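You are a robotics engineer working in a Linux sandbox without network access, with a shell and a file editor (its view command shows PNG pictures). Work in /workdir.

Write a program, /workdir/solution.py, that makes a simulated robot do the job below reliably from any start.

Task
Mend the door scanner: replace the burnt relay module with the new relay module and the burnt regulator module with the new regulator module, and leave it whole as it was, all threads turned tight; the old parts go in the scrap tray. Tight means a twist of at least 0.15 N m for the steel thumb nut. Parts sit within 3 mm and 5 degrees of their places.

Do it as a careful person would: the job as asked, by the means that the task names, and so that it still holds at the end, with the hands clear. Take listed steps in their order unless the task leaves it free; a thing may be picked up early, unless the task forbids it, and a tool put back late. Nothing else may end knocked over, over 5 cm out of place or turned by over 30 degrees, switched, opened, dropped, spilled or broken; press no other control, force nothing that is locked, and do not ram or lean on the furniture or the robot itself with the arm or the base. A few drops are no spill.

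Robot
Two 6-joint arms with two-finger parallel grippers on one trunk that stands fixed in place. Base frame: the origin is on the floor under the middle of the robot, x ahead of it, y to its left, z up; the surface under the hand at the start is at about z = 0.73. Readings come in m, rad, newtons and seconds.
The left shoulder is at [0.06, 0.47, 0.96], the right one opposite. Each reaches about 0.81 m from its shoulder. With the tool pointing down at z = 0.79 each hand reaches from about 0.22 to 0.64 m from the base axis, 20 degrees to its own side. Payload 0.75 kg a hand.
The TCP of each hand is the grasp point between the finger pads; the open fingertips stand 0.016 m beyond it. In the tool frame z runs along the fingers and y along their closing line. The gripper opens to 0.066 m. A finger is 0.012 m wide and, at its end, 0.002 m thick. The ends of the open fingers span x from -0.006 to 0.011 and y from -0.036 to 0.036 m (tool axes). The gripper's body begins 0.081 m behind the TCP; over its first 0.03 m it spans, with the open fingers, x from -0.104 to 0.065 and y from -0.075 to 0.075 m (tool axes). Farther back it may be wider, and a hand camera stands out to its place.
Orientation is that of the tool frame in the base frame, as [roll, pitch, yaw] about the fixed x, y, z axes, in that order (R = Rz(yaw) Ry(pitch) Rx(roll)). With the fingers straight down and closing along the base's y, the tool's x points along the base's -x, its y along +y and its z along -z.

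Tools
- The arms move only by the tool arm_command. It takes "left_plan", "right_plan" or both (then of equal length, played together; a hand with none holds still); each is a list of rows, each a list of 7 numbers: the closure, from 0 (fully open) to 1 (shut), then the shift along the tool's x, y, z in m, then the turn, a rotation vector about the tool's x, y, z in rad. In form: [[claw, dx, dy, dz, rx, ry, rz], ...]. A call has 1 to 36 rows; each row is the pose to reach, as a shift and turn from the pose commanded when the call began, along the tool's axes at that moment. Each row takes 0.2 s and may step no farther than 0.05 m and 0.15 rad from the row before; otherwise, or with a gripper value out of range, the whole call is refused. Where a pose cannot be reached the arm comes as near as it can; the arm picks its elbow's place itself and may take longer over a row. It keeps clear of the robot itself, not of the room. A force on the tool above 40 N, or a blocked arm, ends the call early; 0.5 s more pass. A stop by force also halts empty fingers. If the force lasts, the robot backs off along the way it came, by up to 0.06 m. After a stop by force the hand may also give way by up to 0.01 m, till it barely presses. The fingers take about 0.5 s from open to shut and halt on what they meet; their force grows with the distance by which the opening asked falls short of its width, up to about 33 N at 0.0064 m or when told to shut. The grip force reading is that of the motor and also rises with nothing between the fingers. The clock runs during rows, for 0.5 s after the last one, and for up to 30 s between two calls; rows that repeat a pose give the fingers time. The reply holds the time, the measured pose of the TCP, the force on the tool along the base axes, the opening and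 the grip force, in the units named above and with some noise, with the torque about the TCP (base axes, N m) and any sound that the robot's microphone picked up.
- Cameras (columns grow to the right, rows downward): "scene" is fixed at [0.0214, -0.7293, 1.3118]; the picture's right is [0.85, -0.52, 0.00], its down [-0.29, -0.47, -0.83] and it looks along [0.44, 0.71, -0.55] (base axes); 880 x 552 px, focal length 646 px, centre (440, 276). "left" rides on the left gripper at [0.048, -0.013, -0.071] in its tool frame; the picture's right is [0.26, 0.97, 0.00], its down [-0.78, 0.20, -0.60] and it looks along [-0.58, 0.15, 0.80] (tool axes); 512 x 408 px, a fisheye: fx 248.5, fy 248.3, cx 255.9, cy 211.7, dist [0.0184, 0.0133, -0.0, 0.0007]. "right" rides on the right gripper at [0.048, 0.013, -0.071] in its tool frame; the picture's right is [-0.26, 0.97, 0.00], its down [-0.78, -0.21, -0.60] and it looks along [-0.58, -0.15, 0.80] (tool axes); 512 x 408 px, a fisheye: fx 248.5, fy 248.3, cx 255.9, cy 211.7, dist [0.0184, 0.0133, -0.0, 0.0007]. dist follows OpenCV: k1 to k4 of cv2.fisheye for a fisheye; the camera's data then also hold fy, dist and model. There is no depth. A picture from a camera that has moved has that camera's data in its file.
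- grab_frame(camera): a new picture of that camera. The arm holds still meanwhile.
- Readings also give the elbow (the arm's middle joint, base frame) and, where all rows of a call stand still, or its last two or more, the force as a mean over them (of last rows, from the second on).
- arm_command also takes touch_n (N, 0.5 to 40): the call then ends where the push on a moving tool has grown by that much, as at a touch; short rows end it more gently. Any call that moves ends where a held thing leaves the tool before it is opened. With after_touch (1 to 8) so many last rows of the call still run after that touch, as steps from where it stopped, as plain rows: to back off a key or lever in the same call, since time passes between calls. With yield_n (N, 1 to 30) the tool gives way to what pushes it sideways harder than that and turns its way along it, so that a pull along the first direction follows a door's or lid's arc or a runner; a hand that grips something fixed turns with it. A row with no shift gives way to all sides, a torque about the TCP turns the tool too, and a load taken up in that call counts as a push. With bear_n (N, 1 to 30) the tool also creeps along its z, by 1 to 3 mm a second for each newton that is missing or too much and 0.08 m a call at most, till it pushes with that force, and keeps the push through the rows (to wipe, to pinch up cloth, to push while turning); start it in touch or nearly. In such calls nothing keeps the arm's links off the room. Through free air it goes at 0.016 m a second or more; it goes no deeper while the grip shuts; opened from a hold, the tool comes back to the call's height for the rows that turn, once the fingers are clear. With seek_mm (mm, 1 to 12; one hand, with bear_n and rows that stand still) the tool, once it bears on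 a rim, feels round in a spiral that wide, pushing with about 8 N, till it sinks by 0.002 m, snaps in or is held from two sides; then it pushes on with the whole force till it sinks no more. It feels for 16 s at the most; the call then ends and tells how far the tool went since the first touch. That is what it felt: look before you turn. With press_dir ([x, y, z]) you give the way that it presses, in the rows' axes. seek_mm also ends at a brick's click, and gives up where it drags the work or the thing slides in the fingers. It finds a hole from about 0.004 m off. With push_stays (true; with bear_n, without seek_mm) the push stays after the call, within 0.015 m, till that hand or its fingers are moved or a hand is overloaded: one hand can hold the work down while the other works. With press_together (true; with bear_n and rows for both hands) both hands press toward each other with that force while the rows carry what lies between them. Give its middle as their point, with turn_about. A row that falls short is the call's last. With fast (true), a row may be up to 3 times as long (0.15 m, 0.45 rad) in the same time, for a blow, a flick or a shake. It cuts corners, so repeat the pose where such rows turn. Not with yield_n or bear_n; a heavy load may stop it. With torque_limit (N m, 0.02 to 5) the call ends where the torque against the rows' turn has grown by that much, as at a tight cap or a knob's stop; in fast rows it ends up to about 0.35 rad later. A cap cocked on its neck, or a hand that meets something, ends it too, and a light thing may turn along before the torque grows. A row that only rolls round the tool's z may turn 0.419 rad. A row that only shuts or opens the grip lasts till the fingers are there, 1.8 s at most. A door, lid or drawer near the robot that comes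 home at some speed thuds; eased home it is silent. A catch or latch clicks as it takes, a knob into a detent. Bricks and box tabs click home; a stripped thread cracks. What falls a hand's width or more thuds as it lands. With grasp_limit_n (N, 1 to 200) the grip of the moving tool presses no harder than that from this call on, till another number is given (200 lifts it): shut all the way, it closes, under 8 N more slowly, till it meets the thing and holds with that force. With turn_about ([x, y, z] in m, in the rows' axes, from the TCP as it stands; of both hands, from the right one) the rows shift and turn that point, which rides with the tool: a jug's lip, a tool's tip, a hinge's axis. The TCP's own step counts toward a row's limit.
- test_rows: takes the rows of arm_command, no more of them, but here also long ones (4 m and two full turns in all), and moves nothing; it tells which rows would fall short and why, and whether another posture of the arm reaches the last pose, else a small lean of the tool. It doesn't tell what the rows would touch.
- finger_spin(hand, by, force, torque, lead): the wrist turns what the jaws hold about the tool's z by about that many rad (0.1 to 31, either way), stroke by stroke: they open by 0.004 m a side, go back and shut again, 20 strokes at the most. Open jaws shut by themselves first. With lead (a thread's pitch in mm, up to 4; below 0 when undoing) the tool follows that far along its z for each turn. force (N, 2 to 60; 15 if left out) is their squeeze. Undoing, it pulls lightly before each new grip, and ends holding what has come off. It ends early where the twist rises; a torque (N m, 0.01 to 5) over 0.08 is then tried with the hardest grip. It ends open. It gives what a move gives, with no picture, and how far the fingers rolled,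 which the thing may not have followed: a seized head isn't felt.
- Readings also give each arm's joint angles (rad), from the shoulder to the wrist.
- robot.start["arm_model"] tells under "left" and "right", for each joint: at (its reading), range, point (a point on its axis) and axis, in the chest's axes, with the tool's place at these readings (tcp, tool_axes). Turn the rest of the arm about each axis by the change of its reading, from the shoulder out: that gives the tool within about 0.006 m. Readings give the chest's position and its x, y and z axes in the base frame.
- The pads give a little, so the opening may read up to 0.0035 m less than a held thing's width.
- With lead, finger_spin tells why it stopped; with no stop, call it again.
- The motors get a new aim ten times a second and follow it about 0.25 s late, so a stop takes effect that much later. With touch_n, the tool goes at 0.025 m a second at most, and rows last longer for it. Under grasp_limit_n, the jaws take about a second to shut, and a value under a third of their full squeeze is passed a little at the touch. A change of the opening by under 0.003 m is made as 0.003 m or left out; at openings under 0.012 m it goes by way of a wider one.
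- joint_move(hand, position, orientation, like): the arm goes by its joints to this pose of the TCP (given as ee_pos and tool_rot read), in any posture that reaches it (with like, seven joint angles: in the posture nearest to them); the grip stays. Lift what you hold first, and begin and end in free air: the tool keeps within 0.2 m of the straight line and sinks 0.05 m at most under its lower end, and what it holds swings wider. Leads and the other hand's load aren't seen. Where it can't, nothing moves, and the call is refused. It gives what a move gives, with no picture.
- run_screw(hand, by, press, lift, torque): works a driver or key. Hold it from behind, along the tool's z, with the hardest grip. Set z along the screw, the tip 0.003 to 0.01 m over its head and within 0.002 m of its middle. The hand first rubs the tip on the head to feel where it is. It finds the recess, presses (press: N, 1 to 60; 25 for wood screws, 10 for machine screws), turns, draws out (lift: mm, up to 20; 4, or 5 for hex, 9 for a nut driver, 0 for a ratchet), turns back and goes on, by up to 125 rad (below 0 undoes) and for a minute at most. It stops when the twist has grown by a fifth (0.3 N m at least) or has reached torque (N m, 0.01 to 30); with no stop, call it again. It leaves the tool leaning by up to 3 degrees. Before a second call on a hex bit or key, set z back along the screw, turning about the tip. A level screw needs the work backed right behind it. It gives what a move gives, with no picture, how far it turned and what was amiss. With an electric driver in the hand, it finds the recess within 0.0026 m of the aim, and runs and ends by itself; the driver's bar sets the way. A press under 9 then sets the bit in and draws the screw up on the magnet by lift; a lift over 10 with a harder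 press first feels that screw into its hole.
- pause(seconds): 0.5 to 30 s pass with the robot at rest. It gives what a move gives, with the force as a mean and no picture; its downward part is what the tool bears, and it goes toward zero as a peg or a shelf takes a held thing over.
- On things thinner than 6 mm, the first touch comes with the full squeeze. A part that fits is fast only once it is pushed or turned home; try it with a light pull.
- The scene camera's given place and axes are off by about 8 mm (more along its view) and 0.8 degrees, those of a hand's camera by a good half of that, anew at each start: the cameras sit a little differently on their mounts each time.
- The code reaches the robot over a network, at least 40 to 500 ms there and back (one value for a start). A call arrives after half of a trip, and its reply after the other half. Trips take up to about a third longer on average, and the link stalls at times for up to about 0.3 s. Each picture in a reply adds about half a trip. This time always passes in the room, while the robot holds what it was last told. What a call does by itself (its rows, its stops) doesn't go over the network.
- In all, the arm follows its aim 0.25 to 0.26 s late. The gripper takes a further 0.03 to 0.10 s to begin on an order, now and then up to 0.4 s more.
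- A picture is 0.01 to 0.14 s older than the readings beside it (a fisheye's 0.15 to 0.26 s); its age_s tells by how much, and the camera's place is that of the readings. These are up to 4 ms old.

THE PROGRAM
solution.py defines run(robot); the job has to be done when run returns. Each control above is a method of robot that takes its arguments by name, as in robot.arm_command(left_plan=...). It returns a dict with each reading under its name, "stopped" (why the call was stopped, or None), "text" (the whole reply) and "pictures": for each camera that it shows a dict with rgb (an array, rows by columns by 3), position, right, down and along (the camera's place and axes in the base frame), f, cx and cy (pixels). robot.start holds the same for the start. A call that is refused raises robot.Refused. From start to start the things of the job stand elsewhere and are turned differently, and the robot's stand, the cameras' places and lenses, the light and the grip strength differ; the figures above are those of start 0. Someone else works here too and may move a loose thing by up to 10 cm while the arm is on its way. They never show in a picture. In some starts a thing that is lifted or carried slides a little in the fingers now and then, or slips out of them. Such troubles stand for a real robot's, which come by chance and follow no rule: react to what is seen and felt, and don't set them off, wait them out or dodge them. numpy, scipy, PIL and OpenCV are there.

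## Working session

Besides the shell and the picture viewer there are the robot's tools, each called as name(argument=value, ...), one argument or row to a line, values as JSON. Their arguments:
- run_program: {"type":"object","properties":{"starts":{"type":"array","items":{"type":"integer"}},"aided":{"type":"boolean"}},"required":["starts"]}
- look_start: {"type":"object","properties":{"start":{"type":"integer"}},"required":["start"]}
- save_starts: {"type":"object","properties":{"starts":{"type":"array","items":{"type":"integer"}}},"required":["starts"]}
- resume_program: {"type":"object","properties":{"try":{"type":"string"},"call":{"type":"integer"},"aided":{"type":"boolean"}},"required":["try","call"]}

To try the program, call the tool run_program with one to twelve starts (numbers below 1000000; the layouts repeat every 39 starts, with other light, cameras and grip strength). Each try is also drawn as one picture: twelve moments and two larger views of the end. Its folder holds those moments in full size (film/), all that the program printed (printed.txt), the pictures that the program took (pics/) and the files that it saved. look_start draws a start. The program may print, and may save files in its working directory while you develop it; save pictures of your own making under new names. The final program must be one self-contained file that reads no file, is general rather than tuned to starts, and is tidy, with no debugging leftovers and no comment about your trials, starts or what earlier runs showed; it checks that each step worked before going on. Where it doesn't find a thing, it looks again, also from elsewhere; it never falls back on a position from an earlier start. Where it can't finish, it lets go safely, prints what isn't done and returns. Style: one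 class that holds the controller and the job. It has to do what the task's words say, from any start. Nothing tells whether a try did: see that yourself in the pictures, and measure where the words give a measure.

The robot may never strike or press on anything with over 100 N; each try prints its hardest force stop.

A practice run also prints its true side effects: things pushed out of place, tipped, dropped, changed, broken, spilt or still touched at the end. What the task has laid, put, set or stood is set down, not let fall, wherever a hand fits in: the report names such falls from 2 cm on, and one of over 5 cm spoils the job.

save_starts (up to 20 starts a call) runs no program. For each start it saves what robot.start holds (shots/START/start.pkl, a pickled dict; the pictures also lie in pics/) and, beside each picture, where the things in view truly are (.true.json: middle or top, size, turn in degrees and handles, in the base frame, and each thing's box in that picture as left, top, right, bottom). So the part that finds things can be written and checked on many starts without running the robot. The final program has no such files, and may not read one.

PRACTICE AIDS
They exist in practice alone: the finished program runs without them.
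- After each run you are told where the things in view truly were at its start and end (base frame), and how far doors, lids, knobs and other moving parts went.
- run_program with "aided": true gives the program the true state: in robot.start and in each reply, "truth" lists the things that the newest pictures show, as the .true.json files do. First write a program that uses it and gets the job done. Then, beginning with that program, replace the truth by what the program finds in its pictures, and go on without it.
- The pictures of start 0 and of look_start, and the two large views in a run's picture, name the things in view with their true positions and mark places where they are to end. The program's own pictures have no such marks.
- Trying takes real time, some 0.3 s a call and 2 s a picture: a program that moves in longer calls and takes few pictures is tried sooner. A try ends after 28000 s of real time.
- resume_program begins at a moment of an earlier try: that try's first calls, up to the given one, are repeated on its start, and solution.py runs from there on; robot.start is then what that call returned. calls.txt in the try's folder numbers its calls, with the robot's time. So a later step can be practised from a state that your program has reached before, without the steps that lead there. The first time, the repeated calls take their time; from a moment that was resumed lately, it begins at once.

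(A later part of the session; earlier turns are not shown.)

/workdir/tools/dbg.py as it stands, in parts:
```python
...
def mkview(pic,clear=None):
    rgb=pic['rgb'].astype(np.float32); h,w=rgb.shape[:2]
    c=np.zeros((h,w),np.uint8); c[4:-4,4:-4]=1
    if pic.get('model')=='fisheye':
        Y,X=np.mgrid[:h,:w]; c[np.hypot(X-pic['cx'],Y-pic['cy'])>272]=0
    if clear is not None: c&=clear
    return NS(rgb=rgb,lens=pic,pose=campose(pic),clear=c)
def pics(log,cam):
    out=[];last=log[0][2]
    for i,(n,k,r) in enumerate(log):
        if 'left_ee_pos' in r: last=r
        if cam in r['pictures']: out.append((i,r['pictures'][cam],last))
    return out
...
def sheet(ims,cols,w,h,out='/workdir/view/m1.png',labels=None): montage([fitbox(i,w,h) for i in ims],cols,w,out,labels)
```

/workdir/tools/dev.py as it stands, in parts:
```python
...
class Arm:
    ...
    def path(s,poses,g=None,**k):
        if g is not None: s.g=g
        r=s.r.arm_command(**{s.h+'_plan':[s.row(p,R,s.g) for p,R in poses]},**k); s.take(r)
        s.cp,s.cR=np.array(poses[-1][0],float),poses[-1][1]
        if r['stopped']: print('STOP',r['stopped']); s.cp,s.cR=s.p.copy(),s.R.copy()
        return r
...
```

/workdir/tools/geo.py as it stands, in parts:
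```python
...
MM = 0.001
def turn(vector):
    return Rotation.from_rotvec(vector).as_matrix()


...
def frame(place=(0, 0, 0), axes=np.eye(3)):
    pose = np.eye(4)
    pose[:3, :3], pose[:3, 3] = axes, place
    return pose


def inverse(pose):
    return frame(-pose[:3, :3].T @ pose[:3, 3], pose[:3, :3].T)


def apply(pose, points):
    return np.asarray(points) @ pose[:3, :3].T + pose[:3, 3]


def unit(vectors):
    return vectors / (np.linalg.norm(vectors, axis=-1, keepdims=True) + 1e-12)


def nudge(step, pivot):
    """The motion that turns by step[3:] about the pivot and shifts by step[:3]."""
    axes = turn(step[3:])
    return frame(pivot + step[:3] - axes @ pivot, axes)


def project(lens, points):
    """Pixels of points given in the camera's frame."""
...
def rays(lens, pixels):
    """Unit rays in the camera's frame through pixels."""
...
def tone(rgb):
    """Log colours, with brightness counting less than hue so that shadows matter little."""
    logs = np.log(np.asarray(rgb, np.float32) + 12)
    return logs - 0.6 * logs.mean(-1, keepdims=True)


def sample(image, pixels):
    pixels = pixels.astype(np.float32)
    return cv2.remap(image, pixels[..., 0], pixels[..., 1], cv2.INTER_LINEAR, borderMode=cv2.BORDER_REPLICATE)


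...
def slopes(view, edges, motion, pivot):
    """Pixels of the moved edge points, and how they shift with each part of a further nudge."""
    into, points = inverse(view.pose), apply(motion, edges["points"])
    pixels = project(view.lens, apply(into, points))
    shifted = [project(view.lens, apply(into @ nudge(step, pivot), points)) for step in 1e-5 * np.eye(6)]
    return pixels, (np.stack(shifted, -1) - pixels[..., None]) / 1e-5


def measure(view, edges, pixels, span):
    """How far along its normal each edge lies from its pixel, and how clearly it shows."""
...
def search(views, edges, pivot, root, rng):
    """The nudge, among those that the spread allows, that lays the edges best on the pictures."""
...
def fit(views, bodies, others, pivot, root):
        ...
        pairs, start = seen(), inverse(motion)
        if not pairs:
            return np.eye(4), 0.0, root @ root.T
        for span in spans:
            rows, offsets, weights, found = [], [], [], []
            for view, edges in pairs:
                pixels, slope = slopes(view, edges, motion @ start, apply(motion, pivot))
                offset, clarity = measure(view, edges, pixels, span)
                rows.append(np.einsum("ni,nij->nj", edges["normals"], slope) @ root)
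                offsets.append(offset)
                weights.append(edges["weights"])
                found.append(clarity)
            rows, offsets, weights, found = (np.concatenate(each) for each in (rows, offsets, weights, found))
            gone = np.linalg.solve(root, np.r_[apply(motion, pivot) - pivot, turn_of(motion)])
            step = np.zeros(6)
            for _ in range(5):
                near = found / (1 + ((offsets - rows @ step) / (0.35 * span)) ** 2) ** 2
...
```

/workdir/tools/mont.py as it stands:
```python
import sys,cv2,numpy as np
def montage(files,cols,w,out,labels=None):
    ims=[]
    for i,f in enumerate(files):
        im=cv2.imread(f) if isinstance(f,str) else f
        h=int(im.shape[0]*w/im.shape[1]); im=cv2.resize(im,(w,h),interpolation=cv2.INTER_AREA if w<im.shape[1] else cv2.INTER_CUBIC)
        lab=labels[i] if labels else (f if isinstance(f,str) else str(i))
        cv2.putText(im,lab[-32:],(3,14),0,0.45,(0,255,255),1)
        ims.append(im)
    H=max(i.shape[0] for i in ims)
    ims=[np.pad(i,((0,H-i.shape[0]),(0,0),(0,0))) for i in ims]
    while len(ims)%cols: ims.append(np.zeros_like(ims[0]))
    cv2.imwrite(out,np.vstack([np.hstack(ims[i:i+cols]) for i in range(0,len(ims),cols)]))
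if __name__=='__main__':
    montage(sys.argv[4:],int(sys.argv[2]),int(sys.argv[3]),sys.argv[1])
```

run_program(
  starts=[2,5,13],
  aided=true,
)

```text
start 2: the program ran to its end; ended at 152 s after 107 calls; force stops 0; side effects: none; picture: runs/006_start2/film.png
truly, at the start (base frame, m): scanner cover middle [0.418, -0.115, 0.774], turned -90.0 degrees; new relay module middle [0.392, 0.037, 0.753], turned 49.0 degrees; new regulator module middle [0.341, 0.181, 0.753], turned 126.0 degrees; steel thumb nut middle [0.418, -0.049, 0.808], turned -90.0 degrees; steel thumb nut middle [0.418, -0.181, 0.808], turned -90.0 degrees; door scrap top [0.329, -0.415, 0.745], turned -90.0 degrees; scanner back plate middle [0.418, -0.115, 0.776], turned -90.0 degrees; scrap tray middle [0.329, -0.415, 0.755], turned -90.0 degrees; grey project board middle [0.406, -0.115, 0.735], turned -90.0 degrees; leaflet middle [0.682, -0.102, 0.863], turned -91.0 degrees
truly, at the end (base frame, m): scanner cover middle [0.418, -0.115, 0.774], turned -90.0 degrees; new relay module middle [0.392, 0.037, 0.753], turned 49.0 degrees; new regulator module middle [0.341, 0.181, 0.753], turned 126.0 degrees; steel thumb nut middle [0.418, -0.049, 0.808], turned -90.0 degrees; steel thumb nut middle [0.418, -0.181, 0.808], turned -90.0 degrees; scanner back plate middle [0.418, -0.115, 0.776], turned -90.0 degrees; grey project board middle [0.406, -0.115, 0.735], turned -90.0 degrees; leaflet middle [0.682, -0.102, 0.863], turned -91.0 degrees; scrap tray middle [0.329, -0.415, 0.755], turned -90.0 degrees; blue plug middle [0.424, 0.642, 0.736], turned 90.0 degrees
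0 dt 1.2 err mm [-0.1 -1.2 -8.2] [ 1.2 18.9 -1.9 -7.4 -1.2 -2.2]
0 dt 1.1 err mm [ 0.  -3.3  2. ] [-2.5 -6.1  3.1 -6.9  8.9  4. ]
0 dt 1.2 err mm [ 0.3 -3.4  1. ] [-3.5 -8.1 10.1 -5.9 -2.5 -6.5]
0 dt 1.2 err mm [ 2.1 -0.4 -6.9] [-1.6 20.1 -8.9 -5.5 -1.   4.4]
0 dt 1.2 err mm [-0.4 -1.4 -3.4] [ 1.1  4.7  4.5 -6.9 -3.3  7.7]
1 dt 2.8 err mm [ 0.7 -1.7 -4.4] [  0.8   7.1   4.2 -11.6  -7.    4.3]
1 dt 2.8 err mm [-0.1 -2.  -3.5] [  1.    6.    2.8 -10.2  -0.1   7. ]
1 dt 2.8 err mm [ 1.4 -2.  -3.3] [ -1.2   9.   -3.1 -10.2   2.7   2.8]
1 dt 2.8 err mm [ 0.  -2.3 -5.3] [ 0.1  9.5  3.4 -9.5 -2.2  2.6]
1 dt 2.8 err mm [-0.1 -3.  -4.4] [  0.    6.1   6.  -11.9  -2.1   3.6]
2 dt 3.5 err mm [-0.3 -2.3 -4. ] [ 0.2  6.5  3.7 -8.7 -0.2  5.5]
2 dt 3.6 err mm [ 0.5 -1.2 -2.5] [  1.9   6.6  -2.  -11.6   2.6  10.5]
2 dt 3.6 err mm [ 0.  -1.9 -4.1] [  1.6   8.1   1.4 -11.8   0.5   8.3]
2 dt 3.5 err mm [ 0.6 -0.4 -4.7] [ 1.3 14.3 -7.1 -7.2  4.3  2.8]
2 dt 3.6 err mm [ 2.9 -0.3 -1.2] [ -0.6   7.2  -7.9 -10.6   0.1   7.6]
3 dt 4.8 err mm [ 0.5 -1.5 -3.2] [  1.5   7.   -0.1 -11.7   0.2   6.9]
3 dt 4.8 err mm [ 2.1 -1.6 -0.8] [-2.   4.7 -5.1 -9.2  4.   0.3]
3 dt 4.8 err mm [ 0.9 -3.  -2.2] [-2.7  3.4  2.4 -8.6  1.4 -0.6]
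3 dt 4.8 err mm [ 1.9 -2.2 -4.1] [ -2.3  10.9  -3.4 -10.2   1.1   2.5]
3 dt 4.8 err mm [ 1.  -2.6 -6.1] [ -1.5  13.6  -0.6 -10.4  -0.2   2.6]

start 5: the program ran to its end; ended at 152 s after 107 calls; force stops 0; side effects: none; picture: runs/006_start5/film.png
truly, at the start (base frame, m): scanner cover middle [0.418, 0.035, 0.774], turned -90.0 degrees; new relay module middle [0.348, 0.215, 0.753], turned -127.0 degrees; new regulator module middle [0.442, 0.264, 0.753], turned -52.0 degrees; steel thumb nut middle [0.419, 0.101, 0.808], turned -90.0 degrees; steel thumb nut middle [0.419, -0.031, 0.808], turned -90.0 degrees; door scrap top [0.329, -0.265, 0.745], turned -90.0 degrees; scrap tray middle [0.329, -0.265, 0.755], turned -90.0 degrees; scanner back plate middle [0.418, 0.035, 0.776], turned -90.0 degrees; grey project board middle [0.406, 0.035, 0.735], turned -90.0 degrees; leaflet middle [0.676, 0.035, 0.863], turned -90.0 degrees
truly, at the end (base frame, m): scanner cover middle [0.418, 0.035, 0.774], turned -90.0 degrees; new relay module middle [0.348, 0.215, 0.753], turned -127.0 degrees; new regulator module middle [0.442, 0.264, 0.753], turned -52.0 degrees; steel thumb nut middle [0.419, 0.101, 0.808], turned -90.0 degrees; steel thumb nut middle [0.419, -0.031, 0.808], turned -90.0 degrees; door scrap top [0.329, -0.265, 0.745], turned -90.0 degrees; scanner back plate middle [0.418, 0.035, 0.776], turned -90.0 degrees; grey project board middle [0.406, 0.035, 0.735], turned -90.0 degrees; scrap tray middle [0.329, -0.265, 0.755], turned -90.0 degrees; leaflet middle [0.676, 0.035, 0.863], turned -90.0 degrees
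0 dt 1.2 err mm [1.4 1.4 0.9] [-2.2 -2.6  1.6 -4.3 -0.3  7.6]
0 dt 1.2 err mm [-1.8 -0.4  2. ] [ 4.5 -1.3 -4.7 -3.7 11.6  5.1]
0 dt 1.2 err mm [  0.5  -1.  -11.2] [  1.6  33.5 -21.9  -3.   10.3   6. ]
0 dt 1.2 err mm [0.4 1.8 0.5] [-1.4 -3.6  4.8 -4.   0.2 -3.8]
0 dt 1.2 err mm [-0.8  1.   0.1] [ 1.9 -2.7  4.5 -5.4  1.1 -1.1]
1 dt 2.8 err mm [-0.1  0.8 -4.1] [ 0.8 11.8 -7.  -4.6  8.1  2.7]
1 dt 2.8 err mm [-1.5  1.2 -9. ] [ 2.4 17.8 -0.9 -4.7  2.3  5.4]
1 dt 2.8 err mm [ 0.6  0.3 -2.3] [-0.4  7.4 -5.3 -2.2  3.5  3.8]
1 dt 2.8 err mm [ 1.3 -1.1 -4.1] [  1.6  15.8 -14.5  -5.8   5.2   6.9]
1 dt 2.8 err mm [ 2.  1. -4.] [ -2.4  14.1 -11.6  -4.8   7.5   0.6]
2 dt 3.6 err mm [-0.5  0.2 -5.6] [ 1.8 15.8 -9.1 -3.6  8.2  6.4]
2 dt 3.6 err mm [-0.5  0.9 -5.7] [ 1.3 12.4 -2.6 -4.5  3.   6.2]
2 dt 3.6 err mm [-0.3  2.2 -5.7] [-1.2 10.2  1.5 -3.   2.5  1.2]
2 dt 3.6 err mm [-1.5 -0.1 -4.6] [ 2.4 10.2 -2.4 -0.2  3.3  6. ]
2 dt 3.6 err mm [-0.2 -0.  -4.7] [ 0.9 14.3 -9.6 -1.6  7.9  2.9]
3 dt 4.8 err mm [ 0.1  1.6 -3.8] [-1.  10.6 -5.9 -3.   9.4  1.4]
3 dt 4.8 err mm [-0.9  1.1 -5.9] [ 1.  12.1 -1.3 -2.9  3.3  5.4]
3 dt 4.8 err mm [ 0.4  1.8 -6.1] [-0.9 13.1 -2.4 -5.3  2.9  2.2]
3 dt 4.8 err mm [-0.1  2.3 -7.2] [-2.2 13.1  1.4 -1.4  0.9  1.7]
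3 dt 4.8 err mm [ 1.2  0.6 -4. ] [-0.9 11.6 -7.2 -4.2  3.4  3.9]

start 13: the program ran to its end; ended at 171 s after 107 calls; force stops 0; side effects: none; picture: runs/006_start13/film.png
truly, at the start (base frame, m): scanner cover middle [0.468, 0.035, 0.774], turned -90.0 degrees; new relay module middle [0.302, 0.186, 0.753], turned 91.0 degrees; new regulator module middle [0.375, 0.337, 0.753], turned 112.0 degrees; steel thumb nut middle [0.468, 0.101, 0.808], turned -90.0 degrees; steel thumb nut middle [0.468, -0.031, 0.808], turned -90.0 degrees; door scrap top [0.379, -0.265, 0.745], turned -90.0 degrees; scanner back plate middle [0.468, 0.035, 0.776], turned -90.0 degrees; grey project board middle [0.456, 0.035, 0.735], turned -90.0 degrees; scrap tray middle [0.379, -0.265, 0.755], turned -90.0 degrees; leaflet middle [0.733, 0.048, 0.863], turned -88.0 degrees
truly, at the end (base frame, m): scanner cover middle [0.468, 0.035, 0.774], turned -90.0 degrees; new relay module middle [0.302, 0.186, 0.753], turned 91.0 degrees; new regulator module middle [0.375, 0.337, 0.753], turned 112.0 degrees; steel thumb nut middle [0.468, 0.101, 0.808], turned -90.0 degrees; steel thumb nut middle [0.468, -0.031, 0.808], turned -90.0 degrees; door scrap top [0.379, -0.265, 0.745], turned -90.0 degrees; scanner back plate middle [0.468, 0.035, 0.776], turned -90.0 degrees; grey project board middle [0.456, 0.035, 0.735], turned -90.0 degrees; scrap tray middle [0.379, -0.265, 0.755], turned -90.0 degrees; leaflet middle [0.733, 0.048, 0.863], turned -88.0 degrees
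0 dt 1.3 err mm [ 0.1 -0.2  2.5] [-0.3 -2.2 -4.3  1.1  5.4  5.1]
0 dt 1.4 err mm [ 0.1 -1.7  2.4] [  2.7   3.2 -14.1  -1.9   9.9  -2.6]
0 dt 1.3 err mm [ -0.3   0.5 -12. ] [  0.   28.2 -12.3  -0.8   5.    5.7]
0 dt 1.3 err mm [1.1 1.2 2.8] [-3.8 -5.2  0.3  2.6  2.4 -4.9]
0 dt 1.4 err mm [ 0.  -0.2  2.7] [ 0.7 -3.2 -3.1 -1.2  4.6 -4.7]
1 dt 2.9 err mm [-0.6  1.1 -7.7] [-0.5 17.7 -7.1 -0.3  6.8 -2.1]
1 dt 2.9 err mm [-0.6  0.7 -6.8] [-0.8 12.2  0.2  1.8 -1.4  0.5]
1 dt 3.0 err mm [-1.3  0.6 -7.2] [ 0.3 13.2 -0.4  1.8  1.  -3.7]
1 dt 2.9 err mm [-0.9  0.4 -7.4] [ 0.2 13.4 -0.1  1.1 -1.6  1.6]
1 dt 3.0 err mm [-0.2  0.8 -5. ] [ 0.4 13.6 -8.5 -3.2  8.1  0.3]
2 dt 3.8 err mm [ 0.  -0.5 -2. ] [  0.2  12.  -15.7   1.1  12.6   0.6]
2 dt 3.7 err mm [-0.9  0.4 -3.7] [ 1.   9.4 -5.1 -1.   6.7  2.8]
2 dt 3.8 err mm [-0.1  0.4 -6.1] [ 0.5 12.9 -3.5 -2.5  0.3  2.5]
2 dt 3.7 err mm [-0.7  0.2 -7.3] [ 1.  16.7 -6.6 -1.   3.8 -0.4]
2 dt 3.7 err mm [-0.3 -0.4 -3.5] [ 0.  10.5 -7.9  2.5  4.9 -0.9]
3 dt 5.0 err mm [-0.2  0.5 -6.1] [ 0.  10.9  0.3 -1.1 -2.9 -0.4]
3 dt 5.0 err mm [-0.1  1.  -6.2] [-0.8 15.  -7.1 -1.1  6.  -2.2]
3 dt 4.9 err mm [-0.2  1.  -7.7] [-2.2 14.6 -1.4  3.3 -0.9 -1.2]
3 dt 5.0 err mm [-0.2 -0.  -4.7] [ 0.6 11.3 -5.3 -1.1  2.2 -0.8]
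3 dt 5.0 err mm [ 0.8  0.1 -5. ] [ -0.8  14.6 -10.4  -1.1   4.1  -2.2]
```

```bash
cd /workdir && cat > /tmp/a.py <<'E'
import sys,time; sys.path.insert(0,'/workdir/tools')
from dbg import *
log=pickle.load(open('/workdir/runs/006_start5/log.pkl','rb'))
ims=[]
for cam in('left','right'):
  P=pics(log,cam)
  for j in (1,3,4):
    i,pic,r=P[j]; im=(255*(pic['rgb'][:,:,::-1]/255.)**0.6).astype(np.uint8).copy(); print(r[cam+'_width'])
    ims.append(im)
sheet(ims,3,640,510)
E
python3 /tmp/a.py
```

```text
0.0659
0.0331
0.016
0.0659
0.0331
0.0169
```

View /workdir/view/m1.png

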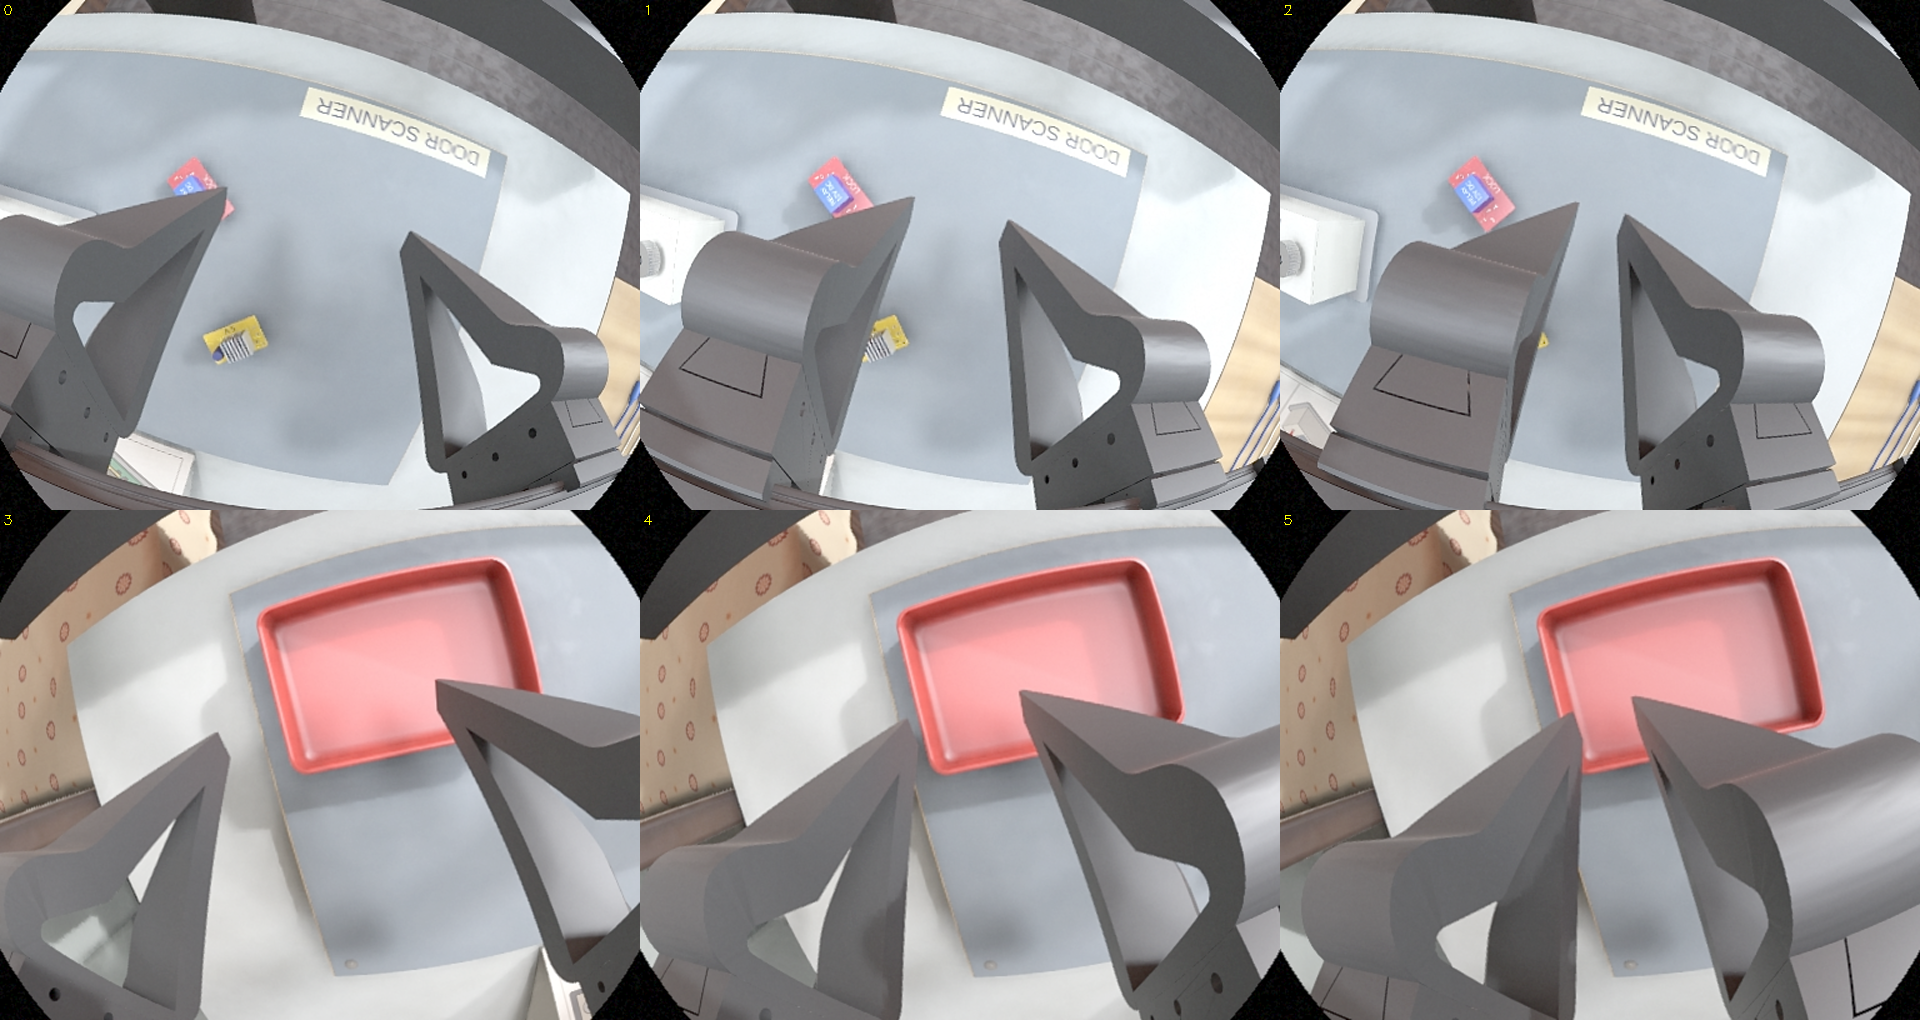

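```bash
cd /workdir && cat > /tmp/a.py <<'E'
import sys,time; sys.path.insert(0,'/workdir/tools')
from dbg import *
log=pickle.load(open('/workdir/runs/006_start5/log.pkl','rb'))
MOUNT={'right':frame([.048,.0128,-.071],turn([-0.4485,-0.5824,1.7594])),'left':frame([.048,-.0128,-.0706],turn([-0.544,-0.4188,1.2642]))}
lens=pics(log,'left')[0][1]
def tri(cam,side,obs):
    A=0;b=0
    for w,(u,v) in obs:
        d=rays(lens,[[u/1.25,v/1.25]])[0]@MOUNT[cam][:3,:3].T; o=MOUNT[cam][:3,3]-[0,side*w/2,0]
        M=np.eye(3)-np.outer(d,d); A=A+M; b=b+M@o
    return np.linalg.solve(A,b)*1e3
ws=[.0659,.0331,.0165]
for name,cam,side,o in [('tipnear','left',1,[(411,231),(1007-640,219),(1626-1280,213)]),('tipfar','left',1,[(401,253),(999-640,243),(1617-1280,236)]),
 ('farend','left',1,[(427,462),(1015-640,463),(1627-1280,464)]),('outer','left',1,[(533,321),(1121-640,314),(1735-1280,310)]),
 ('tipnear','left',-1,[(227,187),(914-640,197),(1579-1280,202)]),
 ('tipnear','right',1,[(437,680-510),(1020-640,689-510),(1632-1280,696-510)]),('tipnear','right',-1,[(217,733-510),(906-640,719-510),(1572-1280,712-510)]),
 ('tipfar','right',-1,[(229,757-510),(916-640,743-510),(1582-1280,735-510)]),('outer','right',-1,[(75,835-510),(740-640,828-510),(1400-1280,823-510)])]:
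    print(name,cam,side,tri(cam,side,list(zip(ws,o))))
E
python3 /tmp/a.py
```

```text
tipnear left 1 [ 3.8932 -0.6118 22.6239]
tipfar left 1 [-4.9955 -1.0168 21.0884]
farend left 1 [-31.7625   7.3738 -44.7216]
outer left 1 [ 13.921   16.1042 -28.4414]
tipnear left -1 [ 3.3663 -0.055  23.8186]
tipnear right 1 [13.9822  4.7076  9.6811]
tipnear right -1 [12.974   3.5362 10.8581]
tipfar right -1 [4.914  4.2543 9.6778]
outer right -1 [  5.7017 -52.1847 -15.8988]
```

```bash
cd /workdir && cat > tools/fingerba.py <<'E'
import sys,time; sys.path.insert(0,'/workdir/tools')
from dbg import *
import geo
from scipy.optimize import least_squares
MOUNT={'right':frame([.048,.0128,-.071],turn([-0.4485,-0.5824,1.7594])),'left':frame([.048,-.0128,-.0706],turn([-0.544,-0.4188,1.2642]))}
G={}
for s in range(39):
    d=pickle.load(open(f'/workdir/shots/{s}/start.pkl','rb'))
    for c in MOUNT: G[s,c]=[(mkview(d['pictures'][c]),d[c+'_width'])]
for s in (2,5,13):
    log=pickle.load(open(f'/workdir/runs/006_start{s}/log.pkl','rb'))
    for c in MOUNT: G[s,c]+=[(mkview(p),r[c+'_width']) for i,p,r in pics(log,c)[1:6]]
# corners: A tip near(inner), B tip far, C far end, E tip near outer, D outer end
F0=np.array([[6,0,16],[-3,0,15],[-28,5,-45],[6,1,16],[16,18,-30]],float)
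SEG=[(0,1,4,0.2,0.8),(1,2,22,0.05,0.9),(3,4,18,0.05,0.7)]
def pts(F,w):
    P=[];Tn=[]
    for side in(1,-1):
        Q=(F*[1,side,1])*MM+[0,side*w/2,0]
        for k,(a,b,n,t0,t1) in enumerate(SEG):
            t=np.linspace(t0,t1,n)[:,None]; P.append(Q[a]+t*(Q[b]-Q[a])); Tn.append(np.tile(unit(Q[b]-Q[a])*side*(1 if k<2 else -1),(n,1)))
    return np.vstack(P),np.vstack(Tn)
def edges(v,F,w,M):
    P,Tn=pts(F,w); P=apply(M,P); Tn=Tn@M[:3,:3].T; into=inverse(v.pose)
    px=project(v.lens,apply(into,P)); al=project(v.lens,apply(into,P+MM*Tn))-px; n=unit(al[:,::-1]*[1,-1])
    k=np.tile(np.repeat([0,1,2],[s[2] for s in SEG]),2); side=np.repeat([1,-1],len(k)//2)
    ok=sample(v.clear,px[None])[0]>0
    if w<0.03: ok&=(k!=0)
    if w<0.01: ok&=(k==2)
    return dict(points=P,normals=n,change=np.tile(tone([130,135,140])-tone([45,45,45]),(len(P),1)),weights=ok*1.0),px
if __name__=='__main__':
  F=F0.copy(); X={}; rng=np.random.default_rng(0)
  for key,L in G.items():
    for v,w in L: v.pose=MOUNT[key[1]]
  for it in range(7):
    if it in(0,2,4):
      for key,L in G.items():
        v,w=L[0]; X[key]=search([v],[edges(v,F,w,np.eye(4))[0]],v.pose[:3,3],np.diag([.004]*3+[.008]*3),rng)
    span=[6,5,4,3,3,2,2][it]; H=[];
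    N=15+6*len(G); A=np.zeros((N,N)); b=np.zeros(N); rs=[]
    for gi,(key,L) in enumerate(G.items()):
        piv=MOUNT[key[1]][:3,3]; M=nudge(X[key],piv); idx=np.r_[np.arange(15),15+6*gi+np.arange(6)]
        for v,w in L:
            e,px=edges(v,F,w,M); off,cl=measure(v,e,px,span)
            _,sl=slopes(v,e,np.eye(4),piv+X[key][:3])
            JF=np.stack([(project(v.lens,apply(inverse(v.pose)@M,pts(F+0.01*d.reshape(5,3),w)[0]))-px)/0.01 for d in np.eye(15)],-1)
            Jm=np.einsum('ni,nij->nj',e['normals'],np.concatenate([JF,sl],-1)); W=e['weights']*cl/(1+(off/(0.4*span))**2)**2
            A[np.ix_(idx,idx)]+=(Jm.T*W)@Jm; b[idx]+=(Jm.T*W)@off; rs+=list(off[(cl>.5)&(e['weights']>0)])
        pr=1/np.array([.004]*3+[.008]*3)**2; A[idx[15:],idx[15:]]+=pr; b[idx[15:]]-=pr*X[key]
    pf=np.ones((5,3))/25; pf[0,0]=pf[2,2]=pf[4,2]=1e3; pf[3,2]=1e3; pf[1,2]=1; A[range(15),range(15)]+=pf.ravel()
    d=np.linalg.solve(A,b); F+=d[:15].reshape(5,3)
    for gi,key in enumerate(G): X[key]=X[key]+d[15+6*gi:21+6*gi]
    print(it,np.median(np.abs(rs)),len(rs),F.round(1).tolist())
  for c in MOUNT:
    Z=np.array([X[k] for k in G if k[1]==c]); print(c,Z.mean(0)*1e3,Z.std(0)*1e3)
  for k in G:
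    if len(G[k])>1: print(k,X[k]*1e3)
  ims=[]
  for key,j in [((5,'left'),1),((5,'left'),3),((5,'right'),2),((2,'right'),4),((13,'left'),5),((7,'right'),0)]:
    v,w=G[key][j]; e,px=edges(v,F,w,nudge(X[key],v.pose[:3,3])); im=cv2.resize(v.rgb[:,:,::-1].astype(np.uint8),None,fx=2,fy=2)
    for p,n in zip(px,e['normals']): cv2.circle(im,tuple((p*2+.5).round().astype(int)),1,(0,255,0),-1); cv2.line(im,tuple((p*2+n*4).round().astype(int)),tuple((p*2+n*10).round().astype(int)),(0,0,255))
    ims.append(im[200:])
  sheet(ims,2,900,540)
E
python3 tools/fingerba.py
```

```text
0 1.905866769674208 2642 [[6.0, -0.3, 14.6], [-4.2, -0.2, 13.5], [-26.2, 4.0, -45.0], [4.9, 0.5, 16.0], [15.2, 16.1, -30.0]]
1 1.4562653388059812 2526 [[6.0, -0.7, 13.0], [-4.1, -0.5, 12.6], [-24.6, 3.5, -45.0], [5.0, 0.2, 16.0], [15.5, 15.1, -30.0]]
2 1.4857339028595062 2353 [[6.0, -0.9, 11.0], [-6.8, -0.7, 10.5], [-25.5, 3.0, -45.0], [2.0, -0.4, 16.0], [12.5, 14.0, -30.0]]
3 0.9419726827835426 2098 [[6.0, -1.2, 9.7], [-6.8, -0.9, 9.6], [-24.5, 2.7, -45.0], [2.0, -0.7, 16.0], [12.6, 13.5, -30.0]]
4 1.2301297747884326 2194 [[6.0, -1.5, 6.9], [-8.2, -1.2, 6.9], [-24.4, 2.0, -45.0], [-0.3, -1.7, 16.0], [10.1, 12.4, -30.0]]
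5 0.6878164973223361 1831 [[6.0, -2.0, 5.1], [-7.6, -1.5, 5.8], [-23.3, 1.6, -45.0], [-0.1, -2.3, 16.0], [10.2, 11.8, -30.0]]
6 0.5620203069773797 1792 [[6.0, -2.3, 4.2], [-6.9, -1.9, 4.9], [-22.5, 1.3, -45.0], [0.1, -2.7, 16.0], [10.4, 11.3, -30.0]]
right [-0.0305 -0.25    0.8265  0.1176  0.1214 -0.064 ] [4.374  5.0397 3.2367 1.9456 2.4145 2.2226]
left [ 0.1069  6.8828 -1.2592 -1.4771 -0.2044 -2.5189] [4.3663 4.0968 3.1709 1.7781 1.9803 1.7049]
(2, 'right') [-2.2576  7.6607 -5.1355  5.9445 -7.1196 -3.392 ]
(2, 'left') [-4.1046  4.9479 -0.972  -1.8998 -0.6688 -2.3241]
(5, 'right') [-3.5111  5.0112  1.5335 -1.7131  1.6688 -0.2317]
(5, 'left') [-5.2727  8.4149 -1.3458 -1.6745 -1.1338 -7.7958]
(13, 'right') [ 1.8755 -1.8077 -3.8707 -1.0373  1.5547  2.5168]
(13, 'left') [-2.3418  8.8708  3.4696 -2.7274 -0.5914 -3.8337]
```

View /workdir/view/m1.png

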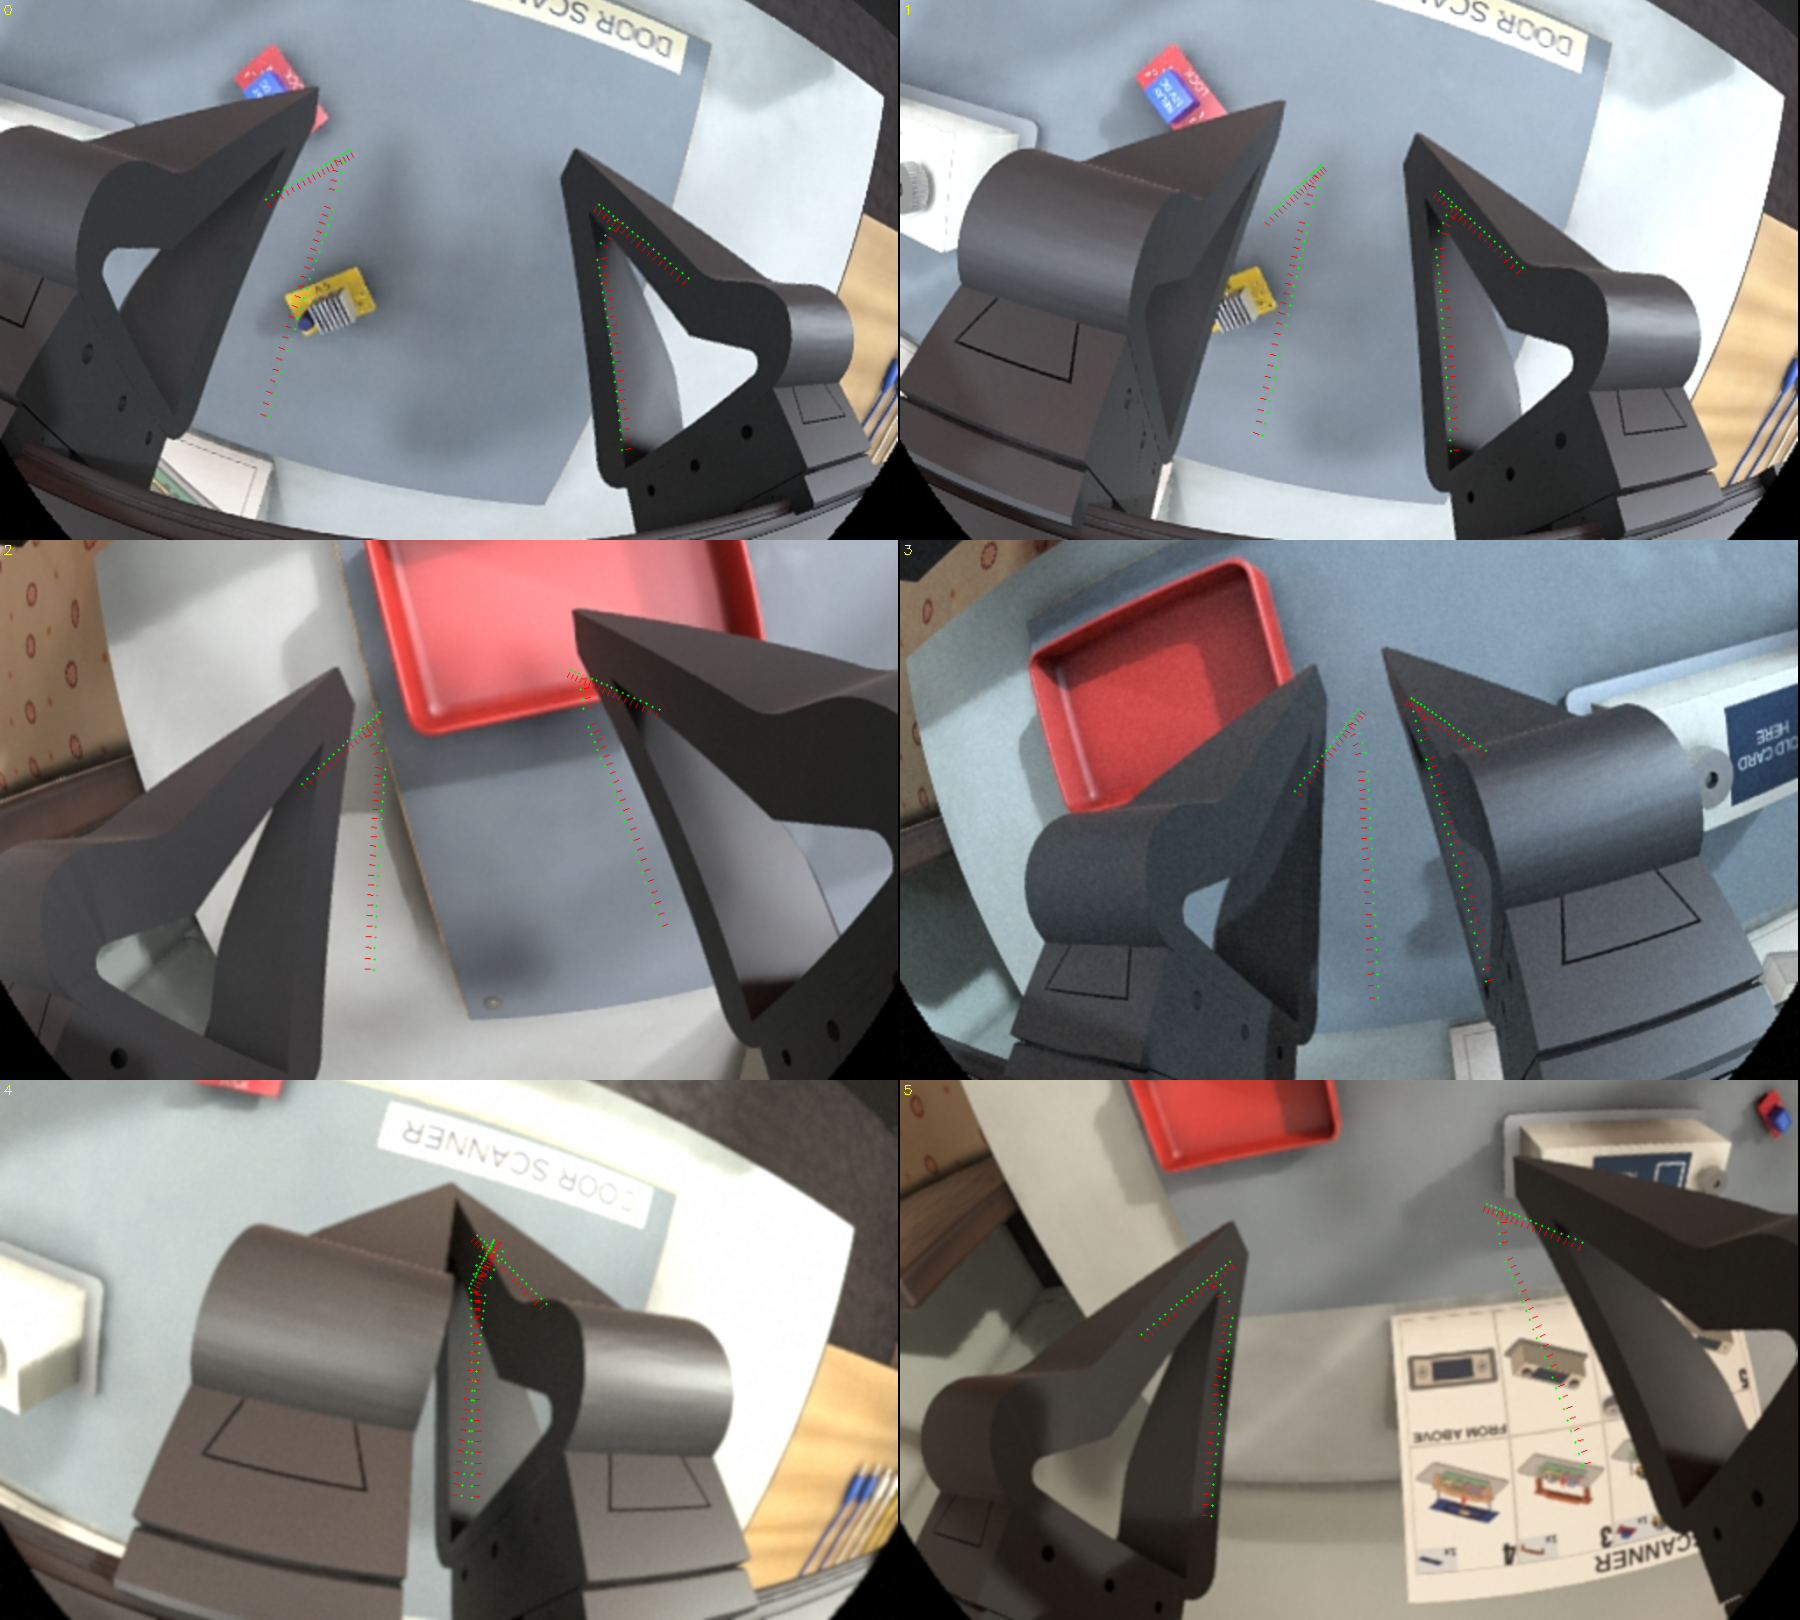

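```bash
cd /workdir && sed -i 's/side\*(1 if k<2 else -1)/side*(-1 if k<2 else 1)/; s/F0=np.array(.*/F0=np.array([[7,0,16],[-2,0,15],[-26,5,-45],[7,1,16],[19,19,-30]],float)/; s/pf\[0,0\]=pf\[2,2\]/pf[2,2]/; s/range(7):/range(9):/; s/\[6,5,4,3,3,2,2\]/[6,5,4,3,3,2,2,2,2]/' tools/fingerba.py && python3 tools/fingerba.py
```

```text
0 1.208388894095945 8788 [[7.0, 0.2, 16.3], [-1.6, 0.1, 16.0], [-22.5, 5.6, -45.0], [8.4, 0.7, 16.0], [18.2, 20.2, -30.0]]
1 0.23372799454666598 8768 [[7.3, 0.2, 16.7], [-1.5, -0.0, 16.2], [-23.2, 5.9, -45.0], [8.6, 0.8, 16.0], [17.9, 20.7, -30.0]]
2 0.5473489357609774 8743 [[7.5, 0.2, 16.6], [-1.5, -0.1, 16.2], [-23.3, 5.9, -45.0], [8.6, 0.9, 16.0], [17.9, 20.7, -30.0]]
3 0.11105558803123933 8717 [[7.7, 0.2, 16.7], [-1.5, -0.0, 16.2], [-23.3, 5.9, -45.0], [8.6, 1.0, 16.0], [17.9, 20.6, -30.0]]
4 0.5250657184810972 8717 [[7.8, 0.2, 16.7], [-1.5, -0.0, 16.2], [-23.4, 6.0, -45.0], [8.6, 0.9, 16.0], [17.9, 20.6, -30.0]]
5 0.11896968408167818 8691 [[8.0, 0.2, 16.7], [-1.6, -0.0, 16.2], [-23.4, 5.9, -45.0], [8.6, 1.1, 16.0], [17.9, 20.5, -30.0]]
6 0.09780777298452917 8688 [[8.1, 0.2, 16.7], [-1.6, -0.0, 16.2], [-23.4, 5.9, -45.0], [8.5, 1.3, 16.0], [17.9, 20.5, -30.0]]
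7 0.09492199985845917 8680 [[8.2, 0.2, 16.6], [-1.6, -0.0, 16.2], [-23.4, 5.9, -45.0], [8.4, 1.6, 16.0], [17.9, 20.6, -30.0]]
8 0.09253416631590258 8679 [[8.4, 0.1, 16.5], [-1.6, -0.0, 16.2], [-23.4, 6.0, -45.0], [8.3, 1.8, 16.0], [17.8, 20.9, -30.0]]
right [ 0.0624  0.4519 -0.1218 -0.1334  1.1335 -0.1033] [3.952  2.7681 4.6377 3.6676 3.0519 4.3446]
left [-0.0629 -0.3003  0.1664  2.3769 -1.1195  2.8844] [3.7075 2.8455 4.6965 4.0233 3.8528 4.3122]
(2, 'right') [-4.0948  1.1217  5.6009  1.7857 -0.6393  3.5517]
(2, 'left') [-1.1183  2.4438  7.7836  6.5579  8.2848 -3.7583]
(5, 'right') [ 4.6782  4.019  -6.0391  1.1787  7.6681 -3.2398]
(5, 'left') [-5.2764  0.6272  8.774   6.9008 -1.86    3.4252]
(13, 'right') [ 4.2226 -1.0365  4.3296 -1.0261  6.1813  0.6128]
(13, 'left') [-0.863  -0.4171  7.8954  3.2846 -7.0131 11.6069]
```

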